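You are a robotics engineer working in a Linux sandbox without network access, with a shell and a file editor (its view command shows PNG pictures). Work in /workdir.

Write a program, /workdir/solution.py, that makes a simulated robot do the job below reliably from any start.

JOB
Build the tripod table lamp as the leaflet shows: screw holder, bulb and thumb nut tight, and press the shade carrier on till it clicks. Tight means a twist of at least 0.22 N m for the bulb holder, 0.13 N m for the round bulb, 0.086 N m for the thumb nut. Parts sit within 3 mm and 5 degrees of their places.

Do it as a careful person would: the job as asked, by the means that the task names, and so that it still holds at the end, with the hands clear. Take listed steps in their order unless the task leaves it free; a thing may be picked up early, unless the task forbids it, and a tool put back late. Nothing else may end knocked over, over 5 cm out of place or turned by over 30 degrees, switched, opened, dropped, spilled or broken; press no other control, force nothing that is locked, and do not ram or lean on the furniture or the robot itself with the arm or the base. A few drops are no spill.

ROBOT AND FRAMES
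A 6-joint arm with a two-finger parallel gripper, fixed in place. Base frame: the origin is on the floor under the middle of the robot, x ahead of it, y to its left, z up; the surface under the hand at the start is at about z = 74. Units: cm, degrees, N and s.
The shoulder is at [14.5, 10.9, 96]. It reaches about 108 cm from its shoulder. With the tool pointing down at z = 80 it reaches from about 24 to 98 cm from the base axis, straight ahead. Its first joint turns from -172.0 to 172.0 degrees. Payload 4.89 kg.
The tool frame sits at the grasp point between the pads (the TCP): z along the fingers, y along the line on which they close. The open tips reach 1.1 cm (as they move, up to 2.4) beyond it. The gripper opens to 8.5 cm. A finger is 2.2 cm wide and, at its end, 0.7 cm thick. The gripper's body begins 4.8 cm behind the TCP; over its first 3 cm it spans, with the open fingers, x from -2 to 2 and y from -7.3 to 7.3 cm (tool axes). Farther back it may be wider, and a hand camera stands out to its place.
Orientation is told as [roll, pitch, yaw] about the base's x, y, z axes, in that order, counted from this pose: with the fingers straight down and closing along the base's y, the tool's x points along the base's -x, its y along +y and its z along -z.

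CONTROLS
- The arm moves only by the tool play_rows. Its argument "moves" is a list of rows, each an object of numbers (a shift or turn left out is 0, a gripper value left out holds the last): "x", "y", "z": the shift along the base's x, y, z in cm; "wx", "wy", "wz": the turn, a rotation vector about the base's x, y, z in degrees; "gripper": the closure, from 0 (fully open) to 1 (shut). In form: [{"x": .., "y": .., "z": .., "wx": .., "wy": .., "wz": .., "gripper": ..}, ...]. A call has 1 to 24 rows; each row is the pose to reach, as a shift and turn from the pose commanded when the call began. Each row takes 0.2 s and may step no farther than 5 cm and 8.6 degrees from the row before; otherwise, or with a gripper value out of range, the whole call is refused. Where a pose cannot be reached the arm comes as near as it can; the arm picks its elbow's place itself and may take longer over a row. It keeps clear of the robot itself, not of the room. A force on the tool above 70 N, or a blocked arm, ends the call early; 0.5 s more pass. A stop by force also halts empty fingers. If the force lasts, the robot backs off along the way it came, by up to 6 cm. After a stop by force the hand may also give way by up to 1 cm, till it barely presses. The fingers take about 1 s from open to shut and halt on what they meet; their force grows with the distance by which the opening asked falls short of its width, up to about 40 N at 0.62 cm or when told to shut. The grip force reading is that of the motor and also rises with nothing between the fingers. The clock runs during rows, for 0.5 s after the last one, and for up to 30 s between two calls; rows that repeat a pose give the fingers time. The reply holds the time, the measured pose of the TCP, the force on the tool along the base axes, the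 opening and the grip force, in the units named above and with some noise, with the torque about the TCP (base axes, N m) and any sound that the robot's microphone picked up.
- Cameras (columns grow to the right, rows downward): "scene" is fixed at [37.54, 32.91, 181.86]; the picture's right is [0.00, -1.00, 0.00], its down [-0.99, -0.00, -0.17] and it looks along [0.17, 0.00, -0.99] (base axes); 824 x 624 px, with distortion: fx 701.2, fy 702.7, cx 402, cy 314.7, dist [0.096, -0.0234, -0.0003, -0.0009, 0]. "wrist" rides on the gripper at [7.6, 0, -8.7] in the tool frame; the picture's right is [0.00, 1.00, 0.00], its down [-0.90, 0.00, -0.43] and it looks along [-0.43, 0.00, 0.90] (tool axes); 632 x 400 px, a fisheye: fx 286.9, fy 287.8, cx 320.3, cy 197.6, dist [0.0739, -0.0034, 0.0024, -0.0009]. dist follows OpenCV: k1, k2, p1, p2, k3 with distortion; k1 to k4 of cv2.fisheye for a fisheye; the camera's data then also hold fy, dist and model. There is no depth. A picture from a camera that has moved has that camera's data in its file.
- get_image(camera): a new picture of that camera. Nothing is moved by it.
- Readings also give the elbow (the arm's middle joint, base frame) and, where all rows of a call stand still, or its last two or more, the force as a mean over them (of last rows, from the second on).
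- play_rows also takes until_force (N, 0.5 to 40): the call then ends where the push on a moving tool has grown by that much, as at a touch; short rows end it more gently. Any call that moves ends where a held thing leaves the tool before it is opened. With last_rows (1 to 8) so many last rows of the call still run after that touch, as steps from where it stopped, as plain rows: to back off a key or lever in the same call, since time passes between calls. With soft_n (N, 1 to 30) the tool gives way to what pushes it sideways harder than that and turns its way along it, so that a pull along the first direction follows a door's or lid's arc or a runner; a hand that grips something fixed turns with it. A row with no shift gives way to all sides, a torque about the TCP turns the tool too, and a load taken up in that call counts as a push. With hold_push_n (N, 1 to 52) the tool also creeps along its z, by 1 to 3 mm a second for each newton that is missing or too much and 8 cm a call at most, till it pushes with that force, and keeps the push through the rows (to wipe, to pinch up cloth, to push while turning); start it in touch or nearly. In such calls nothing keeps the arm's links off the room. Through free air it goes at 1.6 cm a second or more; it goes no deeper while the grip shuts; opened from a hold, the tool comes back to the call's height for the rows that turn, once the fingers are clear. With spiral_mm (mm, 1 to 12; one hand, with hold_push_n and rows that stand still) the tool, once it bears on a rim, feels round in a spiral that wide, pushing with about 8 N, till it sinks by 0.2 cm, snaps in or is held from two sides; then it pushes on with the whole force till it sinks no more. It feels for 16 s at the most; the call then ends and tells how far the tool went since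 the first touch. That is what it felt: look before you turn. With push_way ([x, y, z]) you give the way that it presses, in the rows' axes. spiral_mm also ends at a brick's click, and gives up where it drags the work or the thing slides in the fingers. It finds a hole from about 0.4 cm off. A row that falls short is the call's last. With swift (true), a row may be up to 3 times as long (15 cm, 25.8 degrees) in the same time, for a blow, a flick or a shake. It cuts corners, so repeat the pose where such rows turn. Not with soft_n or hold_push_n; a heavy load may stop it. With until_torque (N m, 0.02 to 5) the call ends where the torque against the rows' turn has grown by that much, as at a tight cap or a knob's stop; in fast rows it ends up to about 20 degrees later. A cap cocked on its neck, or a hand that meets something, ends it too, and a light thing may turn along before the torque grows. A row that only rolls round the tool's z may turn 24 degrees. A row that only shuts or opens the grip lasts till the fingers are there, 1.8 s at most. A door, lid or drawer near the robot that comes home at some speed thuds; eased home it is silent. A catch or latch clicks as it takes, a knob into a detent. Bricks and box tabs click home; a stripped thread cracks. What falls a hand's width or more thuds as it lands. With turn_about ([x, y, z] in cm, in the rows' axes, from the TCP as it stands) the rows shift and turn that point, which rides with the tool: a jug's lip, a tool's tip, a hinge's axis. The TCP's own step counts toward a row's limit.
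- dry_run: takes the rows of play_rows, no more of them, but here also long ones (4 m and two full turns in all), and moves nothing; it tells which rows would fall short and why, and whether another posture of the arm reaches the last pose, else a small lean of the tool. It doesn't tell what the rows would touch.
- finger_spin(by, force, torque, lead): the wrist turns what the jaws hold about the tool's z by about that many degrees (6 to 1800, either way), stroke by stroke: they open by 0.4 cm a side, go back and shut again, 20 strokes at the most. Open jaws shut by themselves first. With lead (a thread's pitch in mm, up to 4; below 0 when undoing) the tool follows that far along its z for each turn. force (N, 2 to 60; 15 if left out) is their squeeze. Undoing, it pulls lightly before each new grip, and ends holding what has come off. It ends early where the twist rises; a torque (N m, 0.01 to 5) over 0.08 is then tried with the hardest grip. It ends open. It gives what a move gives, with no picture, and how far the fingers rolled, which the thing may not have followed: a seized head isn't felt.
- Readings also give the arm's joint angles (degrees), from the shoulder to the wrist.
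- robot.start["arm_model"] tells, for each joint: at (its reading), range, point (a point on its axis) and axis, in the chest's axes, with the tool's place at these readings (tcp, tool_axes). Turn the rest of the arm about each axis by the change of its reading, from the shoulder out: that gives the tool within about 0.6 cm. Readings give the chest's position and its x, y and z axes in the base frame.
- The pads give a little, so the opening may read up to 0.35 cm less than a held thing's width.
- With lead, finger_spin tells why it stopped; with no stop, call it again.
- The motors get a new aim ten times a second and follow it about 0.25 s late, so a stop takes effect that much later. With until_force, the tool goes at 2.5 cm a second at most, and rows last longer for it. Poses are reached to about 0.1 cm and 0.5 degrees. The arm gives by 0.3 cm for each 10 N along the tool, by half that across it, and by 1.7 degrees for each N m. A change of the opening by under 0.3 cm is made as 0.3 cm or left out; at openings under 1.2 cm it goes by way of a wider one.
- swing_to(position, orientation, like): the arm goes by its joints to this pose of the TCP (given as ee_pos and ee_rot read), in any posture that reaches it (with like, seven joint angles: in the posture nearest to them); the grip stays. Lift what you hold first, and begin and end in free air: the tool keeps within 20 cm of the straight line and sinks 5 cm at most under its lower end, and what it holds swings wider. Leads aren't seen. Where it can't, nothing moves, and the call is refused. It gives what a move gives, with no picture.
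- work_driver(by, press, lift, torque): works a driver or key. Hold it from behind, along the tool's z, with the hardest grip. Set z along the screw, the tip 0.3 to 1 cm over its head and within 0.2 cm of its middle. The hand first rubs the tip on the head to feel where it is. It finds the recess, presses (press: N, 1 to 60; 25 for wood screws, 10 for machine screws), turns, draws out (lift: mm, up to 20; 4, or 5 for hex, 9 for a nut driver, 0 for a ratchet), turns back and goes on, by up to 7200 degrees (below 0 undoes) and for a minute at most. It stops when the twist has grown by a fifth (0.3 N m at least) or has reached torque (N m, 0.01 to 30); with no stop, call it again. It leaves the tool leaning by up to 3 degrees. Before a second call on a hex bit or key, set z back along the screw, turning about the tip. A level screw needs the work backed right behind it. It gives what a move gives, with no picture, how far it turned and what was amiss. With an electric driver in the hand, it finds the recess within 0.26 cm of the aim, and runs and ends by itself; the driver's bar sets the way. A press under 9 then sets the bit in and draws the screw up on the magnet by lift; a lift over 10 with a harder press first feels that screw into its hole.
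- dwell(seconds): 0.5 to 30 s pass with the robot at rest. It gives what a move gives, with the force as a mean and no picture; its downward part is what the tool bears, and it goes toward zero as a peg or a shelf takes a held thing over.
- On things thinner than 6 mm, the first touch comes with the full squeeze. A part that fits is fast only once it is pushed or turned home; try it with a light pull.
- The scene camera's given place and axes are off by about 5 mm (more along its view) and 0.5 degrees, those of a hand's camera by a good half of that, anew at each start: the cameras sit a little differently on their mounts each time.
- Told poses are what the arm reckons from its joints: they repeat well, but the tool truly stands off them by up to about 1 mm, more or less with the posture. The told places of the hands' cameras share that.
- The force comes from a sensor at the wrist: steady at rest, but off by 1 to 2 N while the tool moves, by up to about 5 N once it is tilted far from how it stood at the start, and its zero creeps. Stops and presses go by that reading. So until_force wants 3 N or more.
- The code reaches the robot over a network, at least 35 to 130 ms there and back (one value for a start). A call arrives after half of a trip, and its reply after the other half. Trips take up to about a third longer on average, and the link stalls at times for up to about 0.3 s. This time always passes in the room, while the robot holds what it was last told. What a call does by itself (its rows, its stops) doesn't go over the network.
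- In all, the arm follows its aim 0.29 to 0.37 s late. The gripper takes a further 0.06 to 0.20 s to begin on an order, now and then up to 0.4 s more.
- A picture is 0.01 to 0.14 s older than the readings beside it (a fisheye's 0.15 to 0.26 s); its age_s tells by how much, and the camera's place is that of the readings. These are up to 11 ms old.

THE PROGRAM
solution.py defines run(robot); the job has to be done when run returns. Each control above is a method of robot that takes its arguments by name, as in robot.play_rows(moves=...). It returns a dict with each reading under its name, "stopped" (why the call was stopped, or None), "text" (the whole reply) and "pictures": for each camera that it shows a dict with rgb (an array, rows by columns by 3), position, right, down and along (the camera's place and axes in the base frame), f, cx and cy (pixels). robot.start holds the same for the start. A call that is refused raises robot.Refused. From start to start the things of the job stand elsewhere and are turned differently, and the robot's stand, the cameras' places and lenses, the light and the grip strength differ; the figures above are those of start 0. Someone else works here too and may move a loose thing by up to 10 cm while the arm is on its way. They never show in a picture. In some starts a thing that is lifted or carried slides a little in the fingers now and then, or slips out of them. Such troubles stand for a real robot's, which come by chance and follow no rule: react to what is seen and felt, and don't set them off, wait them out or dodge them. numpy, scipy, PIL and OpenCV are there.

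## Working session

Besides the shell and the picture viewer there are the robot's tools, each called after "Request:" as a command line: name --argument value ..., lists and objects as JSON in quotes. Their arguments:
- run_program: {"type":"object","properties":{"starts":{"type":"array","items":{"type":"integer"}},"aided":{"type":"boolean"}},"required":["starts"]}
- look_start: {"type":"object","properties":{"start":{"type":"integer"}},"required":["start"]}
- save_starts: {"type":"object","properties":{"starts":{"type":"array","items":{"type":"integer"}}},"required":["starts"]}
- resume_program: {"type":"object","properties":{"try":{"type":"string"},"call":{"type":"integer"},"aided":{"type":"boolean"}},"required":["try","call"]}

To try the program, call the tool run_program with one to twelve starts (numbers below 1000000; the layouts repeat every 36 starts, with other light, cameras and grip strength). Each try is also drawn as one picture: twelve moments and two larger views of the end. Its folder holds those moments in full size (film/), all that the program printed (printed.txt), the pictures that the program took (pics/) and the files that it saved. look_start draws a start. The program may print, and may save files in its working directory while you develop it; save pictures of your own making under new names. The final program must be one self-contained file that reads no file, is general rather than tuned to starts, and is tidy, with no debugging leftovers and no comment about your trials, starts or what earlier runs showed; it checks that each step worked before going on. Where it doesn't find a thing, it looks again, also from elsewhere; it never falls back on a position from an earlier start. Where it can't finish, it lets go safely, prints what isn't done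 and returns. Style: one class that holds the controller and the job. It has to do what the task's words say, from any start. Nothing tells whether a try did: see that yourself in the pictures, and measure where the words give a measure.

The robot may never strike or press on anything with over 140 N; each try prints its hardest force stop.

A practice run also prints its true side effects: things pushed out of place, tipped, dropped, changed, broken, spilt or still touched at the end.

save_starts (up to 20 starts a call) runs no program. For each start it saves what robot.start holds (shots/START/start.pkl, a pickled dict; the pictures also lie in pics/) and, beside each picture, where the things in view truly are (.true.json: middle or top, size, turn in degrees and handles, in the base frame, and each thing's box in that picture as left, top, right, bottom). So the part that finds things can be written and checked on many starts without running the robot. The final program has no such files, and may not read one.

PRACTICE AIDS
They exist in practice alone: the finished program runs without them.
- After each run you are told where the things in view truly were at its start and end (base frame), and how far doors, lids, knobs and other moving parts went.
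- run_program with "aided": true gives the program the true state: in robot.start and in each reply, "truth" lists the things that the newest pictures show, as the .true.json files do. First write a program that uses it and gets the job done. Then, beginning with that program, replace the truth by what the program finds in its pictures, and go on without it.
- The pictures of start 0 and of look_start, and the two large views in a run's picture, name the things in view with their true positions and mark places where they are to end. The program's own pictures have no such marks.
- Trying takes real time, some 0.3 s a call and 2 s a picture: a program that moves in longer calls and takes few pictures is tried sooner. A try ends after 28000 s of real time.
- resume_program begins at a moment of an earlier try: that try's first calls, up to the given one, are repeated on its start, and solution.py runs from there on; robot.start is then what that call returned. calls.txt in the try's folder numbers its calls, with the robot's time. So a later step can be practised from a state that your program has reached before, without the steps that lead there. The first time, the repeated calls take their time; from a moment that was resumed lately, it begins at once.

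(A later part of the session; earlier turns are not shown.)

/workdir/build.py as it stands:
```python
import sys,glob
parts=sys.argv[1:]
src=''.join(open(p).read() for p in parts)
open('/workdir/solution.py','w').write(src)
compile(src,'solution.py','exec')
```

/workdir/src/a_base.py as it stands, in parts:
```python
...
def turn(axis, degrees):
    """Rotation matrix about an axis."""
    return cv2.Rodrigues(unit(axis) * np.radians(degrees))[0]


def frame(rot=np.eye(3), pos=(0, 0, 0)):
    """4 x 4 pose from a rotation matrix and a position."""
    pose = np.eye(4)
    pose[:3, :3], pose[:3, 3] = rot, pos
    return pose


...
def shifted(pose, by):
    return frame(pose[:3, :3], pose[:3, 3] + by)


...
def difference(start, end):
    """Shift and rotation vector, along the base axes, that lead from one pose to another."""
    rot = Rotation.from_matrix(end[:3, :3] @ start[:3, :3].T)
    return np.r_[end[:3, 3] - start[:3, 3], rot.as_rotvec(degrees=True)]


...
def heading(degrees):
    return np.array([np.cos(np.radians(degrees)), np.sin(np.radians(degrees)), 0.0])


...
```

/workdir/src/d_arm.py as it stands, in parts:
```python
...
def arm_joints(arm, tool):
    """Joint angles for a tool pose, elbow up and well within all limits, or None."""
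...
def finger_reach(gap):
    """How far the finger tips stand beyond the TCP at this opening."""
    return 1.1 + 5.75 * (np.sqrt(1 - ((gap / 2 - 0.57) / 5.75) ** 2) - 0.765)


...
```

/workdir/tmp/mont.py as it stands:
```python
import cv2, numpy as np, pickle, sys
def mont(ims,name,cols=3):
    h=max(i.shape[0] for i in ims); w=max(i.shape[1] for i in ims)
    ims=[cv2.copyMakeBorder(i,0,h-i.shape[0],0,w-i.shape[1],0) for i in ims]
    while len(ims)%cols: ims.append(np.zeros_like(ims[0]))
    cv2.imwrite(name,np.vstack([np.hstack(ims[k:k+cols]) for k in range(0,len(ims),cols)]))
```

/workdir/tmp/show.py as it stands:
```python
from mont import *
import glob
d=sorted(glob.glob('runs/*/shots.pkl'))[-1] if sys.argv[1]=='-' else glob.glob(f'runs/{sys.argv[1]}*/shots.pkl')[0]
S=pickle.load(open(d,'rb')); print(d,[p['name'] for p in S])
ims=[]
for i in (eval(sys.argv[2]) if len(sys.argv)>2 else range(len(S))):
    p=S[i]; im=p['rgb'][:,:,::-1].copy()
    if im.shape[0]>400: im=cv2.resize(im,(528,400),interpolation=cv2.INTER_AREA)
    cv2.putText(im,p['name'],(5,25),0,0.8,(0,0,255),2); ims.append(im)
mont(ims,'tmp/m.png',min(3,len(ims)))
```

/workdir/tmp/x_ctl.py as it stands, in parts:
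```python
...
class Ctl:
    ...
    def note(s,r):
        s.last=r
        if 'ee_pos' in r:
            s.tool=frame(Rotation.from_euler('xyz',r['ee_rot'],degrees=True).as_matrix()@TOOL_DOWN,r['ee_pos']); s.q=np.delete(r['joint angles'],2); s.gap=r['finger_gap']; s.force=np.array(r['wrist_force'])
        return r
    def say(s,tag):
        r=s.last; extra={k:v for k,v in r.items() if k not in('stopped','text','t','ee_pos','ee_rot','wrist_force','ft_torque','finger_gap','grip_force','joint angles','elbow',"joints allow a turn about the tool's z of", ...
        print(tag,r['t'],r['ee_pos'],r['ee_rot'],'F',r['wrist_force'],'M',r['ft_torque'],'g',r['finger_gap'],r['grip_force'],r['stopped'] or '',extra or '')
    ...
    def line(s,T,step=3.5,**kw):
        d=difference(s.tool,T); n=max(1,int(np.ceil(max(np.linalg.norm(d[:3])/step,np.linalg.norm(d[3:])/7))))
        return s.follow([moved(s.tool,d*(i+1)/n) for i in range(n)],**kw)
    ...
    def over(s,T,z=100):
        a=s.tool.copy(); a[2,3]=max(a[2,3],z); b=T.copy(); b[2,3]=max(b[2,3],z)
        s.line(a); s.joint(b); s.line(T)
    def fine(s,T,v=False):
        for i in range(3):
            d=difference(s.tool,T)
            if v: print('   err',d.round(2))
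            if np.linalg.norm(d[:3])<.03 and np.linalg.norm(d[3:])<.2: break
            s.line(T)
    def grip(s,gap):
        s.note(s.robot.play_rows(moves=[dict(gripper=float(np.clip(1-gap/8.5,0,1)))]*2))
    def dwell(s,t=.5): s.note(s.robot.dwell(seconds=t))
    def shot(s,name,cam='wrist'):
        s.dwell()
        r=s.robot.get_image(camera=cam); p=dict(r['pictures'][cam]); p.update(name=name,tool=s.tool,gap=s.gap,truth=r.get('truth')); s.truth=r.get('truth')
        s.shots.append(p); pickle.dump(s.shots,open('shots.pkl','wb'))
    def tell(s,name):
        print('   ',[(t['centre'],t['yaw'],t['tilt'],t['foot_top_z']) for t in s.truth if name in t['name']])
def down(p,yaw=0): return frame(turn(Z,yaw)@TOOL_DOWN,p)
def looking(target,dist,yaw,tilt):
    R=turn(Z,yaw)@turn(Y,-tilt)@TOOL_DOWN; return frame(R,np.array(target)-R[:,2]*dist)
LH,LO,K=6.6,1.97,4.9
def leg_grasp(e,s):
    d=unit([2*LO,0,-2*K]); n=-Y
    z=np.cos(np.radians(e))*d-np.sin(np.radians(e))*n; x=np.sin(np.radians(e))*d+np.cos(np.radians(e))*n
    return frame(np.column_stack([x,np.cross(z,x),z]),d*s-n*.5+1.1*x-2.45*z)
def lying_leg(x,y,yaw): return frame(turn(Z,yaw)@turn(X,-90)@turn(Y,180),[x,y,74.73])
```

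View /workdir/tmp/m.png

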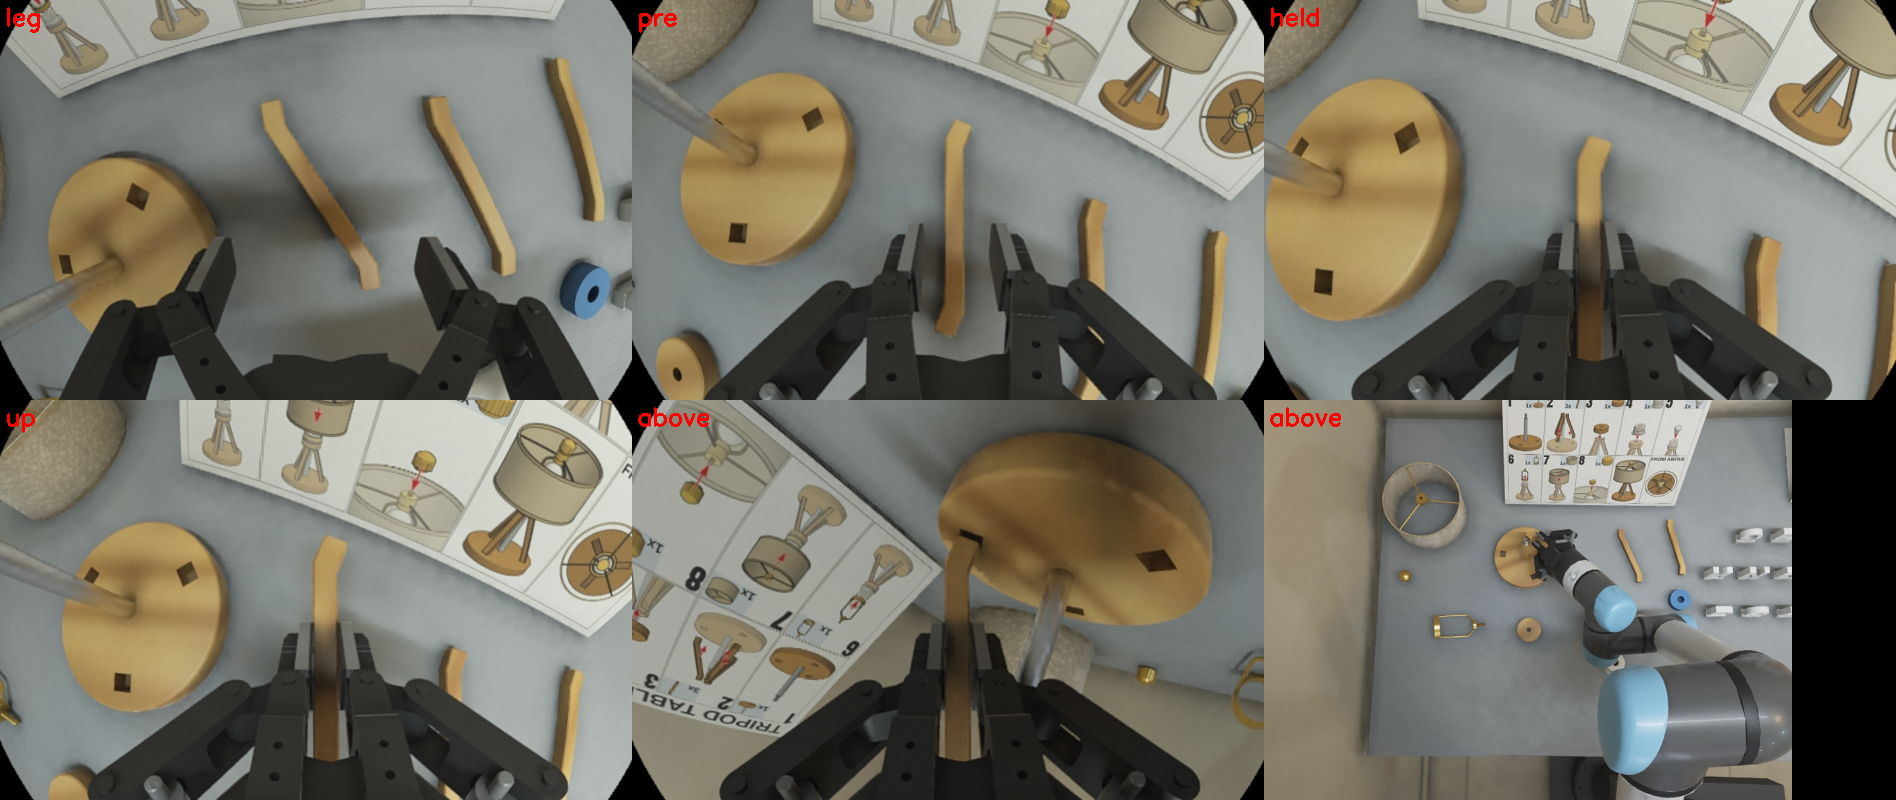

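```bash
cd /workdir; cat > tmp/x1.py <<'E'
def run(robot):
    c=Ctl(robot); F=np.array([66.27,32.45,74]); c.dwell(); G=leg_grasp(50,1)
    S=frame(turn(Z,-36.5),F)@frame(pos=[5.4-LO,0,2.3+LH]); T=S@G; B=c.tool.copy()
    for d in (.1,.1,.1,-.1,-.1,-.1,1,-1):
        c.note(robot.play_rows(moves=[dict(x=d)])); a=difference(B,c.tool); c.dwell(); b=difference(B,c.tool); c.dwell(2); print(d,a.round(2),b.round(2),difference(B,c.tool).round(2))
    c.say('above')
    c.line(shifted(c.tool,[0,0,-2.6]),.2,until_force=6); c.dwell(); c.say('down'); print(difference(T,c.tool).round(2)); c.shot('in'); c.tell('leg'); c.tell('foot')
    for name,w in (('rad',heading(-36.5)),('tan',heading(53.5))):
        for k in (1,1,1,-1,-1,-1,-1,-1,-1,1,1,1):
            c.note(robot.play_rows(moves=[dict(x=w[0]*.06*k,y=w[1]*.06*k)])); c.dwell(); print(name,(difference(T,c.tool)[:3]@w).round(2),(np.array(c.last['mean force'])@w).round(1),c.last['mean force'][2])
    c.shot('in'); c.tell('leg'); c.tell('foot')
E
python3 build.py src/a_base.py src/d_arm.py tmp/x_ctl.py tmp/x1.py
```

```text
(no output)
```

Request:
resume_program --try "005_start0" --call 85 --aided true

```text
start 0: the program ran to its end; ended at 233 s after 79 calls; force stops 0; side effects: tl leg0 is still touched; picture: runs/006_start0/film.png
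truly, at the start (base frame, cm): lamp foot middle [66.3, 32.4, 82.1], turned -66.0 degrees; lamp leg middle [68.3, 17.3, 74.7], turned -88.0 degrees; lamp leg middle [66.9, 6.8, 74.7], turned -90.0 degrees; lamp leg middle [69.1, -4.3, 74.7], turned -98.0 degrees; lamp hub middle [48.6, 31.4, 75.0], turned -42.0 degrees; drum shade middle [77.4, 56.0, 79.3], turned 176.0 degrees; bulb holder middle [41.1, 11.6, 75.8], turned 0.0 degrees; round bulb middle [50.6, 6.4, 75.5], turned 42.0 degrees; shade carrier middle [49.5, 47.7, 75.8], turned 8.0 degrees; thumb nut middle [61.6, 61.4, 75.2], turned 57.0 degrees; block letter middle [53.0, -12.5, 77.4], turned -90.0 degrees; block letter middle [53.0, -20.5, 77.4], turned -90.0 degrees; bulb stand middle [56.0, -4.5, 75.0], turned -90.0 degrees; block letter middle [62.0, -12.5, 77.4], turned -90.0 degrees; block letter middle [53.0, -28.5, 77.4], turned -90.0 degrees; block letter middle [62.0, -20.5, 77.4], turned -90.0 degrees
truly, at the end (base frame, cm): lamp foot middle [66.3, 32.3, 82.1], turned -66.0 degrees; lamp leg middle [69.0, 30.3, 81.6], turned 143.0 degrees; lamp leg middle [66.9, 6.8, 74.7], turned -90.0 degrees; lamp leg middle [69.1, -4.3, 74.7], turned -98.0 degrees; lamp hub middle [48.6, 31.4, 75.0], turned -42.0 degrees; drum shade middle [77.4, 56.0, 79.3], turned 176.0 degrees; round bulb middle [50.6, 6.4, 75.5], turned 42.0 degrees; shade carrier middle [49.5, 47.7, 75.8], turned 8.0 degrees; thumb nut middle [61.6, 61.4, 75.2], turned 57.0 degrees; lamp leaflet middle [89.6, 16.3, 87.3], turned -91.0 degrees; bulb stand middle [56.0, -4.5, 75.0], turned -90.0 degrees; block letter middle [62.0, -12.5, 77.4], turned -90.0 degrees; block letter middle [53.0, -12.5, 77.4], turned -90.0 degrees
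.    0.    0.  ] [ 0.11  0.01 -0.04  0.    0.    0.  ] [ 0.11  0.01 -0.04  0.    0.    0.  ]
0.1 [ 0.21  0.   -0.04  0.    0.    0.  ] [ 0.21  0.   -0.04  0.    0.    0.  ] [ 0.21  0.   -0.04  0.    0.    0.  ]
0.1 [ 0.3   0.02 -0.02  0.    0.    0.  ] [ 0.3   0.02 -0.02  0.    0.    0.  ] [ 0.3   0.02 -0.01  0.    0.    0.  ]
-0.1 [ 0.2  -0.01 -0.02  0.    0.    0.  ] [ 0.2  -0.01 -0.03  0.    0.    0.  ] [ 0.2  -0.01 -0.03  0.    0.    0.  ]
-0.1 [ 0.12  0.   -0.02  0.    0.    0.  ] [ 0.13 -0.01 -0.02  0.    0.    0.  ] [ 0.12 -0.01 -0.02  0.    0.    0.  ]
-0.1 [ 0.01 -0.03 -0.03  0.    0.    0.  ] [ 0.02 -0.03 -0.03  0.    0.    0.  ] [ 0.02 -0.03 -0.03  0.    0.    0.  ]
1 [ 0.92 -0.01 -0.04  0.    0.    0.  ] [ 0.92 -0.01 -0.03  0.    0.    0.  ] [ 0.92  0.   -0.03  0.    0.    0.  ]
-1 [-0.02 -0.01 -0.04  0.    0.    0.  ] [-0.02 -0.01 -0.05  0.    0.    0.  ] [-0.02 -0.01 -0.06  0.    0.    0.  ]
above 176.7 [67.85, 28.67, 83.16] [-32.3, -45.2, 77.3] F [0.2, -0.8, -0.2] M [0.04, -0.01, 0.12] g 1.2 39.9  {'mean force': [0.5, -1.1, -0.31]}
  stop 179.7 [67.82, 28.73, 81.43] [-32.7, -45.4, 77.6] F [0.5, -0.8, 1.8] M [0.04, 0.06, 0.16] g 1.2 39.7 stopped in row 12: the force on the tool changed by as much as was asked; the commanded pose now lies on the row's line, as far along as the tool got {'stopped in row 12': "the force on the tool changed by as much as was asked; the commanded pose now lies on the row's line, as far along as the tool got"}
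down 180.8 [67.85, 28.73, 81.44] [-32.1, -45.3, 77.3] F [1.0, -1.5, 0.9] M [0.11, -0.06, 0.2] g 1.2 39.7  {'mean force': [0.7, -1.2, 1.19]}
[-0.02  0.05 -1.21 -0.01 -0.05 -0.22]
    [([69.0, 30.4, 81.6], 143.0, 180, [75.0, 88.2]), ([66.9, 6.8, 74.7], -90.0, 90, [74.0, 75.5]), ([69.1, -4.3, 74.7], -98.0, 90, [74.0, 75.5])]
    [([66.3, 32.4, 82.1], -66.0, 0, [74.0, 90.2])]
rad -0.0 -0.3 0.99
rad 0.05 -1.9 1.78
rad 0.05 -1.9 1.84
rad 0.05 -1.8 1.82
rad 0.03 -0.2 0.78
rad -0.02 1.4 0.75
rad -0.02 1.3 0.74
rad -0.06 3.9 0.47
rad -0.07 3.8 0.47
rad -0.07 3.7 0.46
rad -0.05 1.6 0.87
rad -0.05 1.5 0.79
tan -0.0 -0.9 0.77
tan 0.08 -3.2 0.71
tan 0.09 -3.3 0.52
tan 0.09 -3.2 0.54
tan 0.08 -1.7 0.34
tan 0.0 -0.5 0.94
tan -0.0 0.5 0.88
tan -0.02 2.4 0.88
tan -0.05 4.3 0.66
tan -0.04 3.3 0.7
tan -0.03 1.5 1.01
tan 0.0 -0.3 0.88
    [([69.0, 30.3, 81.6], 143.0, 180, [75.0, 88.2]), ([66.9, 6.8, 74.7], -90.0, 90, [74.0, 75.5]), ([69.1, -4.3, 74.7], -98.0, 90, [74.0, 75.5])]
    [([66.3, 32.3, 82.1], -66.0, 0, [74.0, 90.2])]
```

```bash
cd /workdir
cat > tmp/x1.py <<'E'
def run(robot):
    c=Ctl(robot); F=np.array([66.27,32.38,74]); c.dwell()
    c.grip(2.2); c.say('open'); c.line(c.tool@frame(pos=[0,0,-7]),1.5); c.shot('rel'); c.tell('leg')
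    c.grip(8.5)
    for end,yaw in(([66.9-5.6,6.8-1.97,75],0),([66.9+5.6,6.8+1.97,75],170)):
        c.over(looking(end,2.5,yaw,-10),97 if yaw==0 else 85); c.shot('end')
    for end,yaw in(([66.9-5.6,6.8-1.97,75],-90),([66.9+5.6,6.8+1.97,75],90)):
        c.over(looking(end,2.5,yaw,20),85); c.shot('end')
    T=down(F+[0,0,14.6+2.45],-40); c.over(shifted(T,[0,0,4]),97); c.shot('rod'); c.grip(3); c.line(T); c.fine(T); c.dwell(); c.say('at'); c.grip(0); c.say('shut')
    c.line(shifted(c.tool,[0,0,.6]),.3); c.dwell(); c.say('lift'); c.shot('lift'); c.tell('foot')
    c.line(shifted(c.tool,[0,0,-.55]),.3); c.dwell(); c.say('set')
    for i in range(4):
        c.line(frame(turn(Z,30)@c.tool[:3,:3],c.tool[:3,3])); c.say('turn')
    c.grip(3); c.line(shifted(c.tool,[0,0,6])); c.shot('done'); c.tell('foot'); c.tell('leg')
E
python3 build.py src/a_base.py src/d_arm.py tmp/x_ctl.py tmp/x1.py; tail -2 runs/006_start0/calls.txt
```

```text
163 232.6 s dwell
164 232.7 s get_image
```

Request:
resume_program --try "006_start0" --call 163 --aided true

```text
start 0: the program crashed; ended at 251 s after 12 calls; force stops 0; side effects: none; picture: runs/007_start0/film.png
truly, at the start (base frame, cm): lamp foot middle [66.3, 32.4, 82.1], turned -66.0 degrees; lamp leg middle [68.3, 17.3, 74.7], turned -88.0 degrees; lamp leg middle [66.9, 6.8, 74.7], turned -90.0 degrees; lamp leg middle [69.1, -4.3, 74.7], turned -98.0 degrees; lamp hub middle [48.6, 31.4, 75.0], turned -42.0 degrees; drum shade middle [77.4, 56.0, 79.3], turned 176.0 degrees; bulb holder middle [41.1, 11.6, 75.8], turned 0.0 degrees; round bulb middle [50.6, 6.4, 75.5], turned 42.0 degrees; shade carrier middle [49.5, 47.7, 75.8], turned 8.0 degrees; thumb nut middle [61.6, 61.4, 75.2], turned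 57.0 degrees; block letter middle [53.0, -12.5, 77.4], turned -90.0 degrees; block letter middle [53.0, -20.5, 77.4], turned -90.0 degrees; bulb stand middle [56.0, -4.5, 75.0], turned -90.0 degrees; block letter middle [62.0, -12.5, 77.4], turned -90.0 degrees; block letter middle [53.0, -28.5, 77.4], turned -90.0 degrees; block letter middle [62.0, -20.5, 77.4], turned -90.0 degrees
truly, at the end (base frame, cm): lamp foot middle [66.3, 32.3, 82.1], turned -66.0 degrees; lamp leg middle [69.0, 30.3, 81.6], turned 144.0 degrees; lamp leg middle [66.9, 6.8, 74.7], turned -90.0 degrees; lamp leg middle [69.1, -4.3, 74.7], turned -98.0 degrees; lamp hub middle [48.6, 31.4, 75.0], turned -42.0 degrees; drum shade middle [77.4, 56.0, 79.3], turned 176.0 degrees; bulb holder middle [41.1, 11.6, 75.8], turned 0.0 degrees; round bulb middle [50.6, 6.4, 75.5], turned 42.0 degrees; shade carrier middle [49.5, 47.7, 75.8], turned 8.0 degrees; thumb nut middle [61.6, 61.4, 75.2], turned 57.0 degrees; bulb stand middle [56.0, -4.5, 75.0], turned -90.0 degrees; block letter middle [62.0, -12.5, 77.4], turned -90.0 degrees; block letter middle [53.0, -12.5, 77.4], turned -90.0 degrees; block letter middle [62.0, -20.5, 77.4], turned -90.0 degrees; block letter middle [53.0, -20.5, 77.4], turned -90.0 degrees; block letter middle [71.0, -20.5, 77.4], turned -90.0 degrees
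open 235.2 [67.86, 28.67, 81.47] [-32.0, -45.3, 77.2] F [-0.3, -1.4, 0.8] M [0.05, 0.02, 0.14] g 2.16 0.1  {'mean force': [-0.11, -1.35, 0.7]}
    [([69.0, 30.3, 81.6], 144.0, 180, [75.0, 88.2]), ([66.9, 6.8, 74.7], -90.0, 90, [74.0, 75.5]), ([69.1, -4.3, 74.7], -98.0, 90, [74.0, 75.5])]
Traceback (most recent call last):
  File "solution.py", line 261, in run
    c.over(looking(end,2.5,yaw,-10),97 if yaw==0 else 85); c.shot('end')
    ~~~~~~^^^^^^^^^^^^^^^^^^^^^^^^^^^^^^^^^^^^^^^^^^^^^^^
  File "solution.py", line 231, in over
    s.line(a); s.joint(b); s.line(T)
               ~~~~~~~^^^
  File "solution.py", line 223, in joint
    q=arm_joints(s.arm,T); assert q is not None,T
                                  ^^^^^^^^^^^^^
AssertionError: [[ 9.69846310e-01 -1.73648178e-01  1.71010072e-01  7.20724748e+01]
 [-1.71010072e-01 -9.84807753e-01 -3.01536896e-02  8.84538422e+00]
 [ 1.73648178e-01  0.00000000e+00 -9.84807753e-01  8.50000000e+01]
 [ 0.00000000e+00  0.00000000e+00  0.00000000e+00  1.00000000e+00]]
```

```bash
cd /workdir; sed -i 's/75\],170))/75],150))/' tmp/x1.py; python3 build.py src/a_base.py src/d_arm.py tmp/x_ctl.py tmp/x1.py
```

```text
(no output)
```

Request:
resume_program --try "006_start0" --call 163 --aided true

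```text
start 0: the program ran to its end; ended at 326 s after 55 calls; force stops 0; side effects: none; picture: runs/008_start0/film.png
truly, at the start (base frame, cm): lamp foot middle [66.3, 32.4, 82.1], turned -66.0 degrees; lamp leg middle [68.3, 17.3, 74.7], turned -88.0 degrees; lamp leg middle [66.9, 6.8, 74.7], turned -90.0 degrees; lamp leg middle [69.1, -4.3, 74.7], turned -98.0 degrees; lamp hub middle [48.6, 31.4, 75.0], turned -42.0 degrees; drum shade middle [77.4, 56.0, 79.3], turned 176.0 degrees; bulb holder middle [41.1, 11.6, 75.8], turned 0.0 degrees; round bulb middle [50.6, 6.4, 75.5], turned 42.0 degrees; shade carrier middle [49.5, 47.7, 75.8], turned 8.0 degrees; thumb nut middle [61.6, 61.4, 75.2], turned 57.0 degrees; block letter middle [53.0, -12.5, 77.4], turned -90.0 degrees; block letter middle [53.0, -20.5, 77.4], turned -90.0 degrees; bulb stand middle [56.0, -4.5, 75.0], turned -90.0 degrees; block letter middle [62.0, -12.5, 77.4], turned -90.0 degrees; block letter middle [53.0, -28.5, 77.4], turned -90.0 degrees; block letter middle [62.0, -20.5, 77.4], turned -90.0 degrees
truly, at the end (base frame, cm): lamp foot middle [66.3, 32.4, 82.1], turned -66.0 degrees; lamp leg middle [69.1, 30.4, 81.6], turned 144.0 degrees; lamp leg middle [66.9, 6.8, 74.7], turned -90.0 degrees; lamp leg middle [69.1, -4.3, 74.7], turned -98.0 degrees; lamp hub middle [48.6, 31.4, 75.0], turned -42.0 degrees; drum shade middle [77.4, 56.0, 79.3], turned 176.0 degrees; bulb holder middle [41.1, 11.6, 75.8], turned 0.0 degrees; round bulb middle [50.6, 6.4, 75.5], turned 42.0 degrees; shade carrier middle [49.5, 47.7, 75.8], turned 8.0 degrees; thumb nut middle [61.6, 61.4, 75.2], turned 57.0 degrees; lamp leaflet middle [89.6, 16.3, 87.3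], turned -91.0 degrees
open 235.2 [67.86, 28.67, 81.47] [-32.0, -45.3, 77.2] F [-0.1, -1.3, 0.8] M [0.03, 0.06, 0.14] g 2.16 0.1  {'mean force': [-0.12, -1.35, 0.7]}
    [([69.0, 30.3, 81.6], 144.0, 180, [75.0, 88.2]), ([66.9, 6.8, 74.7], -90.0, 90, [74.0, 75.5]), ([69.1, -4.3, 74.7], -98.0, 90, [74.0, 75.5])]
at 305.6 [66.35, 32.37, 91.11] [0.0, 0.0, -40.3] F [0.6, -0.7, -0.2] M [0.09, 0.07, -0.03] g 3.04 0.0  {'mean force': [0.6, -0.68, -0.1]}
shut 307.4 [66.32, 32.35, 91.11] [-0.1, 0.0, -40.3] F [-0.3, -2.4, -0.4] M [0.11, 0.12, -0.04] g 0.96 39.7  {'mean force': [-0.02, -1.57, -0.06]}
lift 309.9 [66.34, 32.44, 91.28] [-0.1, 0.1, -40.3] F [0.2, -0.4, -13.3] M [0.08, 0.01, -0.02] g 0.96 39.5  {'mean force': [0.28, -0.49, -12.9]}
    [([66.3, 32.5, 82.3], -66.0, 0, [74.2, 90.4])]
set 313.5 [66.37, 32.39, 91.09] [0.1, -0.1, -40.3] F [2.7, -0.8, 0.2] M [0.02, 0.02, -0.02] g 0.96 40.2  {'mean force': [2.58, -0.86, 0.21]}
turn 315.5 [66.33, 32.43, 91.1] [0.0, -0.2, -10.2] F [3.1, 0.6, 0.2] M [0.06, -0.05, -0.13] g 0.96 39.4  
turn 317.5 [66.32, 32.43, 91.09] [0.0, -0.2, 19.7] F [0.1, -1.1, 0.0] M [0.14, -0.01, -0.14] g 0.96 39.5  
turn 319.4 [66.33, 32.42, 91.09] [0.0, -0.2, 49.5] F [0.1, -0.7, 0.1] M [0.09, 0.0, -0.12] g 0.96 39.4  
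turn 321.4 [66.34, 32.42, 91.08] [0.0, -0.2, 79.6] F [0.0, -0.7, 0.0] M [0.1, -0.01, -0.14] g 0.96 39.8  
    [([66.3, 32.4, 82.1], -66.0, 0, [74.0, 90.2])]
    [([69.1, 30.4, 81.6], 144.0, 180, [75.0, 88.2]), ([66.9, 6.8, 74.7], -90.0, 90, [74.0, 75.5]), ([69.1, -4.3, 74.7], -98.0, 90, [74.0, 75.5])]
```

```bash
cd /workdir; cat > tmp/a.py <<'E'
from mont import *
import glob
S=pickle.load(open(sorted(glob.glob('runs/*/shots.pkl'))[-1],'rb'))
def crop(i,u,v,r):
    return cv2.resize(S[i]['rgb'][max(0,v-r):v+r,max(0,u-r):u+r,::-1],None,fx=200/r,fy=200/r,interpolation=cv2.INTER_CUBIC)
mont([crop(i,322,245,55) for i in (1,2,3,4)]+[crop(0,340,200,170)]+[crop(i,322,220,130) for i in (5,6,7) if i<len(S)],'tmp/m.png',4)
E
python3 tmp/a.py
```

```text
(no output)
```

View /workdir/tmp/m.png

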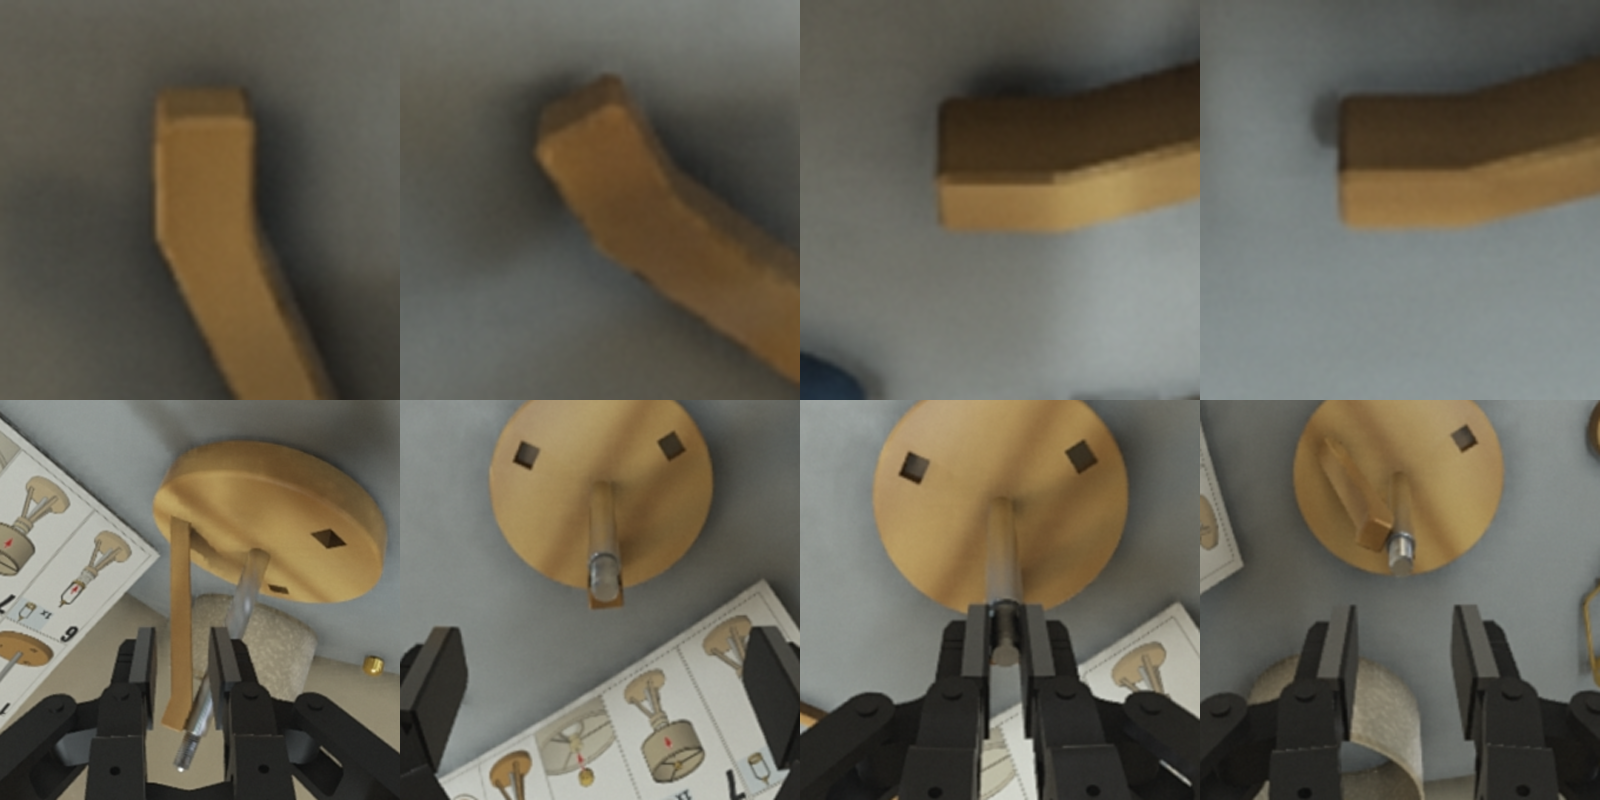

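```bash
cd /workdir
cat > tmp/x1.py <<'E'
def turn_foot(c,F,by,to):
    T=down(F+[0,0,14.6+2.45],10-by/2); c.grip(3); c.over(T,97); c.grip(0)
    c.line(shifted(c.tool,[0,0,.8]),.3); c.dwell(); c.say('lift')
    c.line(frame(turn(Z,by)@c.tool[:3,:3],c.tool[:3,3]+to-F)); c.say('turn')
    c.line(shifted(c.tool,[0,0,-.8]),.3); c.say('set'); c.grip(3); c.line(shifted(c.tool,[0,0,6])); c.shot('done'); c.tell('foot'); c.tell('leg')
    t=[t for t in c.truth if 'foot' in t['name']][0]; return np.r_[t['centre'][:2],74],t['yaw']
def leg(c,xy,yaw,F,a,e,s):
    L=lying_leg(*xy,yaw); G=leg_grasp(e,s); P=L@G
    c.grip(3.2); c.over(P@frame(pos=[0,0,-5]),97); c.line(P,1.5); c.grip(0)
    c.line(shifted(c.tool,[0,0,6]),2)
    S=frame(turn(Z,a),F)@frame(pos=[5.4-LO,0,2.3+LH]); T=S@G; print(arm_joints(c.arm,T))
    c.over(shifted(T,heading(a)*1.5+[0,0,1]),100); c.line(shifted(T,[0,0,.4]),.5); c.fine(shifted(T,[0,0,.4])); c.shot('above'); c.tell('leg'); c.say('above')
    c.line(shifted(c.tool,[0,0,-2.4]),.2,until_force=6); c.dwell(); c.say('down'); print(difference(T,c.tool).round(2))
    c.grip(2.0); c.say('open'); c.shot('open'); c.line(c.tool@frame(pos=[0,0,-7]),1.5); c.shot('rel'); c.tell('leg'); c.tell('foot')
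def run(robot):
    c=Ctl(robot); F=np.array([66.3,32.4,74]); c.dwell()
    F,y=turn_foot(c,F,120,F+[-6,-1,0])
    leg(c,(66.9,6.8),-90,F,y-90,50,1)
    F,y=turn_foot(c,F,120,F)
    leg(c,(69.1,-4.3),-98,F,y-210,56,1.5)
E
python3 build.py src/a_base.py src/d_arm.py tmp/x_ctl.py tmp/x1.py; tail -2 runs/008_start0/calls.txt
```

```text
217 325.5 s dwell
218 325.6 s get_image
```

Request:
resume_program --try "008_start0" --call 217 --aided true

```text
start 0: the program ran to its end; ended at 472 s after 79 calls; force stops 0; side effects: none; picture: runs/009_start0/film.png
truly, at the start (base frame, cm): lamp foot middle [66.3, 32.4, 82.1], turned -66.0 degrees; lamp leg middle [68.3, 17.3, 74.7], turned -88.0 degrees; lamp leg middle [66.9, 6.8, 74.7], turned -90.0 degrees; lamp leg middle [69.1, -4.3, 74.7], turned -98.0 degrees; lamp hub middle [48.6, 31.4, 75.0], turned -42.0 degrees; drum shade middle [77.4, 56.0, 79.3], turned 176.0 degrees; bulb holder middle [41.1, 11.6, 75.8], turned 0.0 degrees; round bulb middle [50.6, 6.4, 75.5], turned 42.0 degrees; shade carrier middle [49.5, 47.7, 75.8], turned 8.0 degrees; thumb nut middle [61.6, 61.4, 75.2], turned 57.0 degrees; block letter middle [53.0, -12.5, 77.4], turned -90.0 degrees; block letter middle [53.0, -20.5, 77.4], turned -90.0 degrees; bulb stand middle [56.0, -4.5, 75.0], turned -90.0 degrees; block letter middle [62.0, -12.5, 77.4], turned -90.0 degrees; block letter middle [53.0, -28.5, 77.4], turned -90.0 degrees; block letter middle [62.0, -20.5, 77.4], turned -90.0 degrees
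truly, at the end (base frame, cm): lamp foot middle [60.3, 31.2, 82.1], turned 174.0 degrees; lamp leg middle [57.2, 29.9, 81.6], turned 24.0 degrees; lamp leg middle [60.8, 34.6, 81.6], turned -95.0 degrees; lamp leg middle [63.1, 29.2, 81.6], turned 144.0 degrees; lamp hub middle [48.6, 31.4, 75.0], turned -42.0 degrees; drum shade middle [77.4, 56.0, 79.3], turned 176.0 degrees; bulb holder middle [41.1, 11.6, 75.8], turned 0.0 degrees; round bulb middle [50.6, 6.4, 75.5], turned 42.0 degrees; shade carrier middle [49.5, 47.7, 75.8], turned 8.0 degrees; thumb nut middle [61.6, 61.4, 75.2], turned 57.0 degrees; bulb stand middle [56.0, -4.5, 75.0], turned -90.0 degrees; lamp leaflet middle [89.6, 16.3, 87.3], turned -91.0 degrees; block letter middle [53.0, -12.5, 77.4], turned -90.0 degrees; block letter middle [62.0, -12.5, 77.4], turned -90.0 degrees; block letter middle [62.0, -20.5, 77.4], turned -90.0 degrees; block letter middle [53.0, -20.5, 77.4], turned -90.0 degrees
e on the tool changed by as much as was asked; the commanded pose now lies on the row's line, as far along as the tool got"}
down 391.9 [61.92, 27.59, 82.62] [-32.3, -45.4, 78.3] F [0.2, -1.3, -0.3] M [0.14, -0.02, 0.21] g 1.2 39.5  {'mean force': [0.02, -1.46, -0.28]}
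[-0.01  0.05 -0.03  0.06 -0.21  0.14]
open 393.7 [61.92, 27.6, 82.63] [-31.6, -45.3, 77.3] F [0.4, -2.4, 0.3] M [0.17, 0.02, 0.27] g 1.96 0.1  {'mean force': [0.31, -1.88, 0.18]}
    [([60.6, 34.6, 81.6], -96.0, 180, [75.0, 88.2]), ([62.9, 29.2, 81.6], 144.0, 178, [75.0, 88.2]), ([69.1, -4.3, 74.7], -98.0, 90, [74.0, 75.5])]
    [([60.3, 31.3, 82.1], 54.0, 0, [74.0, 90.2])]
lift 412.1 [60.3, 31.3, 91.37] [-0.2, 0.0, -50.0] F [-0.1, -0.3, -13.3] M [0.05, -0.01, 0.0] g 0.92 39.2  {'mean force': [0.14, -0.47, -13.4]}
turn 416.6 [60.3, 31.32, 91.39] [-0.1, 0.3, 69.9] F [0.4, -0.4, -13.7] M [0.07, 0.01, 0.0] g 0.92 39.5  
set 418.2 [60.34, 31.28, 91.03] [-0.1, 0.3, 69.9] F [2.8, -3.2, -2.9] M [0.12, 0.08, -0.02] g 0.92 39.8  
    [([60.3, 31.2, 82.1], 174.0, 0, [74.0, 90.2])]
    [([57.2, 29.9, 81.6], 24.0, 180, [75.0, 88.2]), ([60.8, 34.6, 81.6], -95.0, 179, [75.0, 88.2]), ([69.1, -4.3, 74.7], -98.0, 90, [74.0, 75.5])]
[  0.78692048  45.80688427 128.61934998 226.40284668  57.38191711
 -48.72624247]
    [([57.2, 29.9, 81.6], 24.0, 180, [75.0, 88.2]), ([60.8, 34.6, 81.6], -95.0, 179, [75.0, 88.2]), ([63.1, 29.2, 83.3], 143.0, 180, [76.7, 89.9])]
above 461.7 [62.2, 27.26, 82.31] [-35.2, -50.5, 82.3] F [0.2, -1.8, 0.5] M [0.09, 0.07, 0.2] g 1.2 39.6  {'mean force': [0.27, -1.75, 0.52]}
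  stop 464.9 [62.18, 27.29, 80.57] [-36.0, -50.4, 83.0] F [0.3, -1.2, 2.1] M [0.01, 0.06, 0.18] g 1.2 39.8 stopped in row 13: the force on the tool changed by as much as was asked; the commanded pose now lies on the row's line, as far along as the tool got {'stopped in row 13': "the force on the tool changed by as much as was asked; the commanded pose now lies on the row's line, as far along as the tool got"}
down 466.0 [62.18, 27.29, 80.57] [-35.9, -50.4, 83.0] F [0.3, -1.6, 1.2] M [0.02, 0.07, 0.2] g 1.2 39.6  {'mean force': [0.48, -1.63, 1.6]}
[ 0.05  0.07 -1.36  0.1  -0.13 -0.09]
open 467.4 [62.18, 27.29, 80.57] [-35.9, -50.4, 83.0] F [0.3, -1.9, 0.8] M [0.07, 0.08, 0.23] g 1.96 0.0  {'mean force': [0.41, -1.7, 1.07]}
    [([57.2, 29.9, 81.6], 24.0, 180, [75.0, 88.2]), ([60.8, 34.6, 81.6], -95.0, 179, [75.0, 88.2]), ([63.1, 29.2, 81.6], 144.0, 180, [75.0, 88.2])]
    [([60.3, 31.2, 82.1], 174.0, 0, [74.0, 90.2])]
```

```bash
cd /workdir
cat > tmp/x1.py <<'E'
def place(c,name,xy,z_tip,w,F,z_bottom,depth,yaw=0):
    tip=finger_reach(w); c.grip(min(8.5,w+2)); T=down([*xy,74+z_tip+tip],yaw); c.over(shifted(T,[0,0,5]),99); c.shot(name); c.line(T,1.5); c.grip(0); c.say('shut'); c.line(shifted(c.tool,[0,0,4])); c.shot(name+' up'); c.say('up'); c.tell(name)
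    t=[t for t in c.truth if name in t['name']][0]; off=np.array(t['centre'])-c.tool[:3,3]; print(off)
    T=down([F[0],F[1],z_bottom+z_tip+tip+.4],yaw); c.over(T,z_bottom+z_tip+tip+3); c.fine(T); c.shot(name+' above'); c.tell(name); c.tell('foot')
    c.line(shifted(c.tool,[0,0,-depth]),.2,until_force=6); c.dwell(); c.say('down'); c.shot(name+' down'); c.tell(name)
def run(robot):
    c=Ctl(robot); F=np.array([60.34,31.25,74]); c.dwell()
    c.grip(8.5); c.over(looking(F+[0,0,14],5,0,-10),99); c.shot('legs')
    place(c,'hub',(48.6,31.42),.35,5.7,F,90.2,4,0)
    c.grip(7.5); c.line(shifted(c.tool,[0,0,5])); c.shot('hub on'); c.tell('hub'); c.tell('leg')
    place(c,'holder',(41.08,11.6),1.2,4.5,F,90.2,2,0)
    for i in range(3):
        c.note(robot.finger_spin(by=1800,lead=1.5,torque=.3,force=20)); print(c.last['text']); c.shot('spin'); c.tell('holder'); c.tell('foot')
        if 'twist' in c.last['text']: break
E
sed -i 's/print(c.last\[.text.\]); c.shot/c.say("spin"); txt=c.last["text"]; c.shot/; s/in c.last\[.text.\]: break/in txt: break/' tmp/x1.py
python3 build.py src/a_base.py src/d_arm.py tmp/x_ctl.py tmp/x1.py; tail -2 runs/009_start0/calls.txt
```

```text
295 471.6 s dwell
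296 471.7 s get_image
```

Request:
resume_program --try "009_start0" --call 295 --aided true

```text
start 0: the program ran to its end; ended at 647 s after 63 calls; force stops 0; side effects: none; picture: runs/010_start0/film.png
truly, at the start (base frame, cm): lamp foot middle [66.3, 32.4, 82.1], turned -66.0 degrees; lamp leg middle [68.3, 17.3, 74.7], turned -88.0 degrees; lamp leg middle [66.9, 6.8, 74.7], turned -90.0 degrees; lamp leg middle [69.1, -4.3, 74.7], turned -98.0 degrees; lamp hub middle [48.6, 31.4, 75.0], turned -42.0 degrees; drum shade middle [77.4, 56.0, 79.3], turned 176.0 degrees; bulb holder middle [41.1, 11.6, 75.8], turned 0.0 degrees; round bulb middle [50.6, 6.4, 75.5], turned 42.0 degrees; shade carrier middle [49.5, 47.7, 75.8], turned 8.0 degrees; thumb nut middle [61.6, 61.4, 75.2], turned 57.0 degrees; block letter middle [53.0, -12.5, 77.4], turned -90.0 degrees; block letter middle [53.0, -20.5, 77.4], turned -90.0 degrees; bulb stand middle [56.0, -4.5, 75.0], turned -90.0 degrees; block letter middle [62.0, -12.5, 77.4], turned -90.0 degrees; block letter middle [53.0, -28.5, 77.4], turned -90.0 degrees; block letter middle [62.0, -20.5, 77.4], turned -90.0 degrees
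truly, at the end (base frame, cm): lamp foot middle [60.3, 31.2, 82.1], turned 174.0 degrees; lamp leg middle [57.2, 29.8, 81.6], turned 24.0 degrees; lamp leg middle [63.0, 29.2, 81.6], turned 144.0 degrees; lamp hub middle [60.3, 31.2, 88.0], turned -41.0 degrees; drum shade middle [77.4, 56.0, 79.3], turned 176.0 degrees; bulb holder middle [60.3, 31.2, 90.8], turned -12.0 degrees; round bulb middle [50.6, 6.4, 75.5], turned 42.0 degrees; shade carrier middle [49.5, 47.7, 75.8], turned 8.0 degrees; thumb nut middle [61.6, 61.4, 75.2], turned 57.0 degrees; lamp leaflet middle [89.6, 16.3, 87.3], turned -91.0 degrees; bulb stand middle [56.0, -4.5, 75.0], turned -90.0 degrees
, -42.0, 0, [90.6, 92.6])]
    [([60.3, 31.2, 82.1], 174.0, 0, [74.0, 90.2])]
  stop 513.3 [60.35, 31.25, 89.35] [-0.1, -0.1, 0.1] F [0.1, -0.4, 1.1] M [0.08, 0.02, -0.02] g 5.56 38.1 stopped in row 20: the force on the tool changed by as much as was asked; the commanded pose now lies on the row's line, as far along as the tool got {'stopped in row 20': "the force on the tool changed by as much as was asked; the commanded pose now lies on the row's line, as far along as the tool got"}
down 514.3 [60.35, 31.25, 89.35] [-0.1, -0.1, 0.1] F [0.3, -0.3, 1.0] M [0.06, 0.06, -0.01] g 5.56 38.6  {'mean force': [0.34, -0.37, 0.9]}
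    [([60.4, 31.2, 88.0], -42.0, 0, [87.0, 89.0])]
    [([60.4, 31.2, 88.0], -42.0, 0, [87.0, 89.0])]
    [([57.2, 29.9, 81.6], 24.0, 180, [75.0, 88.2]), ([60.8, 34.6, 81.6], -95.0, 179, [75.0, 88.2])]
shut 532.2 [41.08, 11.6, 77.43] [-0.1, -0.1, 0.1] F [0.5, -0.9, 0.3] M [0.13, 0.07, -0.03] g 4.49 38.1  {'mean force': [0.29, -0.88, 0.17]}
up 534.6 [41.15, 11.6, 81.36] [-0.1, -0.1, 0.1] F [0.2, -0.5, -0.7] M [0.07, 0.03, -0.04] g 4.49 39.0  {'mean force': [0.35, -0.4, -1.2]}
    [([41.1, 11.6, 79.7], 0.0, 0, [77.9, 81.5])]
[-0.05  0.   -1.66]
    [([60.3, 31.2, 92.4], -1.0, 0, [90.5, 94.2])]
    [([60.3, 31.2, 82.1], 174.0, 0, [74.0, 90.2])]
  stop 547.6 [60.34, 31.22, 92.85] [-0.3, 0.2, -0.3] F [0.1, -0.7, 1.0] M [0.16, -0.08, -0.03] g 4.49 37.9 stopped in row 8: the force on the tool changed by as much as was asked; the commanded pose now lies on the row's line, as far along as the tool got {'stopped in row 8': "the force on the tool changed by as much as was asked; the commanded pose now lies on the row's line, as far along as the tool got"}
down 548.7 [60.34, 31.22, 92.85] [-0.3, 0.2, -0.3] F [0.1, -0.7, 0.4] M [0.13, -0.04, -0.02] g 4.49 38.3  {'mean force': [0.07, -0.85, 0.52]}
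    [([60.3, 31.2, 91.2], -1.0, 0, [89.4, 93.0])]
spin 619.1 [60.32, 31.23, 92.47] [-0.4, 0.6, -129.1] F [0.5, -0.2, 0.1] M [0.05, 0.08, -0.03] g 6.72 0.0  {'mean force': [0.38, -0.43, 0.1], 'fingers rolled': 1030.0, 'strokes': 7}
    [([60.3, 31.2, 90.8], 49.0, 0, [89.0, 92.6])]
    [([60.3, 31.2, 82.1], 174.0, 0, [74.0, 90.2])]
spin 645.7 [60.28, 31.2, 92.48] [0.0, -0.5, 49.5] F [-0.1, -0.2, -0.2] M [0.01, -0.01, -0.04] g 6.72 0.0 the twist at the wrist rose to the torque asked for {'mean force': [-0.14, -0.25, -0.36], 'fingers rolled': 42.0, 'strokes': 2}
    [([60.3, 31.2, 90.8], -12.0, 0, [89.0, 92.6])]
    [([60.3, 31.2, 82.1], 174.0, 0, [74.0, 90.2])]
```

```bash
cd /workdir; cut -c1-420 runs/010_start0/printed.txt | sed 's/stopped in row.*//' | head -24; python3 tmp/show.py - "[0,3,5,8,9,10]"
```

```text
shut 496.1 [48.6, 31.41, 76.36] [0.0, -0.1, 0.0] F [0.3, -0.2, -0.6] M [0.04, 0.03, -0.03] g 5.56 38.5  {'mean force': [0.06, -0.27, 0.18]}
up 498.5 [48.55, 31.41, 80.35] [-0.1, -0.1, 0.0] F [0.9, -0.5, -0.6] M [0.1, 0.12, -0.03] g 5.56 39.0  {'mean force': [0.7, -0.7, -0.49]}
    [([48.6, 31.4, 79.0], -42.0, 0, [78.0, 80.0])]
[ 0.05 -0.01 -1.35]
    [([60.4, 31.2, 91.6], -42.0, 0, [90.6, 92.6])]
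    [([60.3, 31.2, 82.1], 174.0, 0, [74.0, 90.2])]
  stop 513.3 [60.35, 31.25, 89.35] [-0.1, -0.1, 0.1] F [0.1, -0.4, 1.1] M [0.08, 0.02, -0.02] g 5.56 38.1 
down 514.3 [60.35, 31.25, 89.35] [-0.1, -0.1, 0.1] F [0.3, -0.3, 1.0] M [0.06, 0.06, -0.01] g 5.56 38.6  {'mean force': [0.34, -0.37, 0.9]}
    [([60.4, 31.2, 88.0], -42.0, 0, [87.0, 89.0])]
    [([60.4, 31.2, 88.0], -42.0, 0, [87.0, 89.0])]
    [([57.2, 29.9, 81.6], 24.0, 180, [75.0, 88.2]), ([60.8, 34.6, 81.6], -95.0, 179, [75.0, 88.2])]
shut 532.2 [41.08, 11.6, 77.43] [-0.1, -0.1, 0.1] F [0.5, -0.9, 0.3] M [0.13, 0.07, -0.03] g 4.49 38.1  {'mean force': [0.29, -0.88, 0.17]}
up 534.6 [41.15, 11.6, 81.36] [-0.1, -0.1, 0.1] F [0.2, -0.5, -0.7] M [0.07, 0.03, -0.04] g 4.49 39.0  {'mean force': [0.35, -0.4, -1.2]}
    [([41.1, 11.6, 79.7], 0.0, 0, [77.9, 81.5])]
[-0.05  0.   -1.66]
    [([60.3, 31.2, 92.4], -1.0, 0, [90.5, 94.2])]
    [([60.3, 31.2, 82.1], 174.0, 0, [74.0, 90.2])]
  stop 547.6 [60.34, 31.22, 92.85] [-0.3, 0.2, -0.3] F [0.1, -0.7, 1.0] M [0.16, -0.08, -0.03] g 4.49 37.9 
down 548.7 [60.34, 31.22, 92.85] [-0.3, 0.2, -0.3] F [0.1, -0.7, 0.4] M [0.13, -0.04, -0.02] g 4.49 38.3  {'mean force': [0.07, -0.85, 0.52]}
    [([60.3, 31.2, 91.2], -1.0, 0, [89.4, 93.0])]
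spin 619.1 [60.32, 31.23, 92.47] [-0.4, 0.6, -129.1] F [0.5, -0.2, 0.1] M [0.05, 0.08, -0.03] g 6.72 0.0  {'mean force': [0.38, -0.43, 0.1], 'fingers rolled': 1030.0, 'strokes': 7}
    [([60.3, 31.2, 90.8], 49.0, 0, [89.0, 92.6])]
    [([60.3, 31.2, 82.1], 174.0, 0, [74.0, 90.2])]
spin 645.7 [60.28, 31.2, 92.48] [0.0, -0.5, 49.5] F [-0.1, -0.2, -0.2] M [0.01, -0.01, -0.04] g 6.72 0.0 the twist at the wrist rose to the torque asked for {'mean force': [-0.14, -0.25, -0.36], 'fingers rolled': 42.0, 'strokes': 2}
runs/010_start0/shots.pkl ['legs', 'hub', 'hub up', 'hub above', 'hub down', 'hub on', 'holder', 'holder up', 'holder above', 'holder down', 'spin', 'spin']
```

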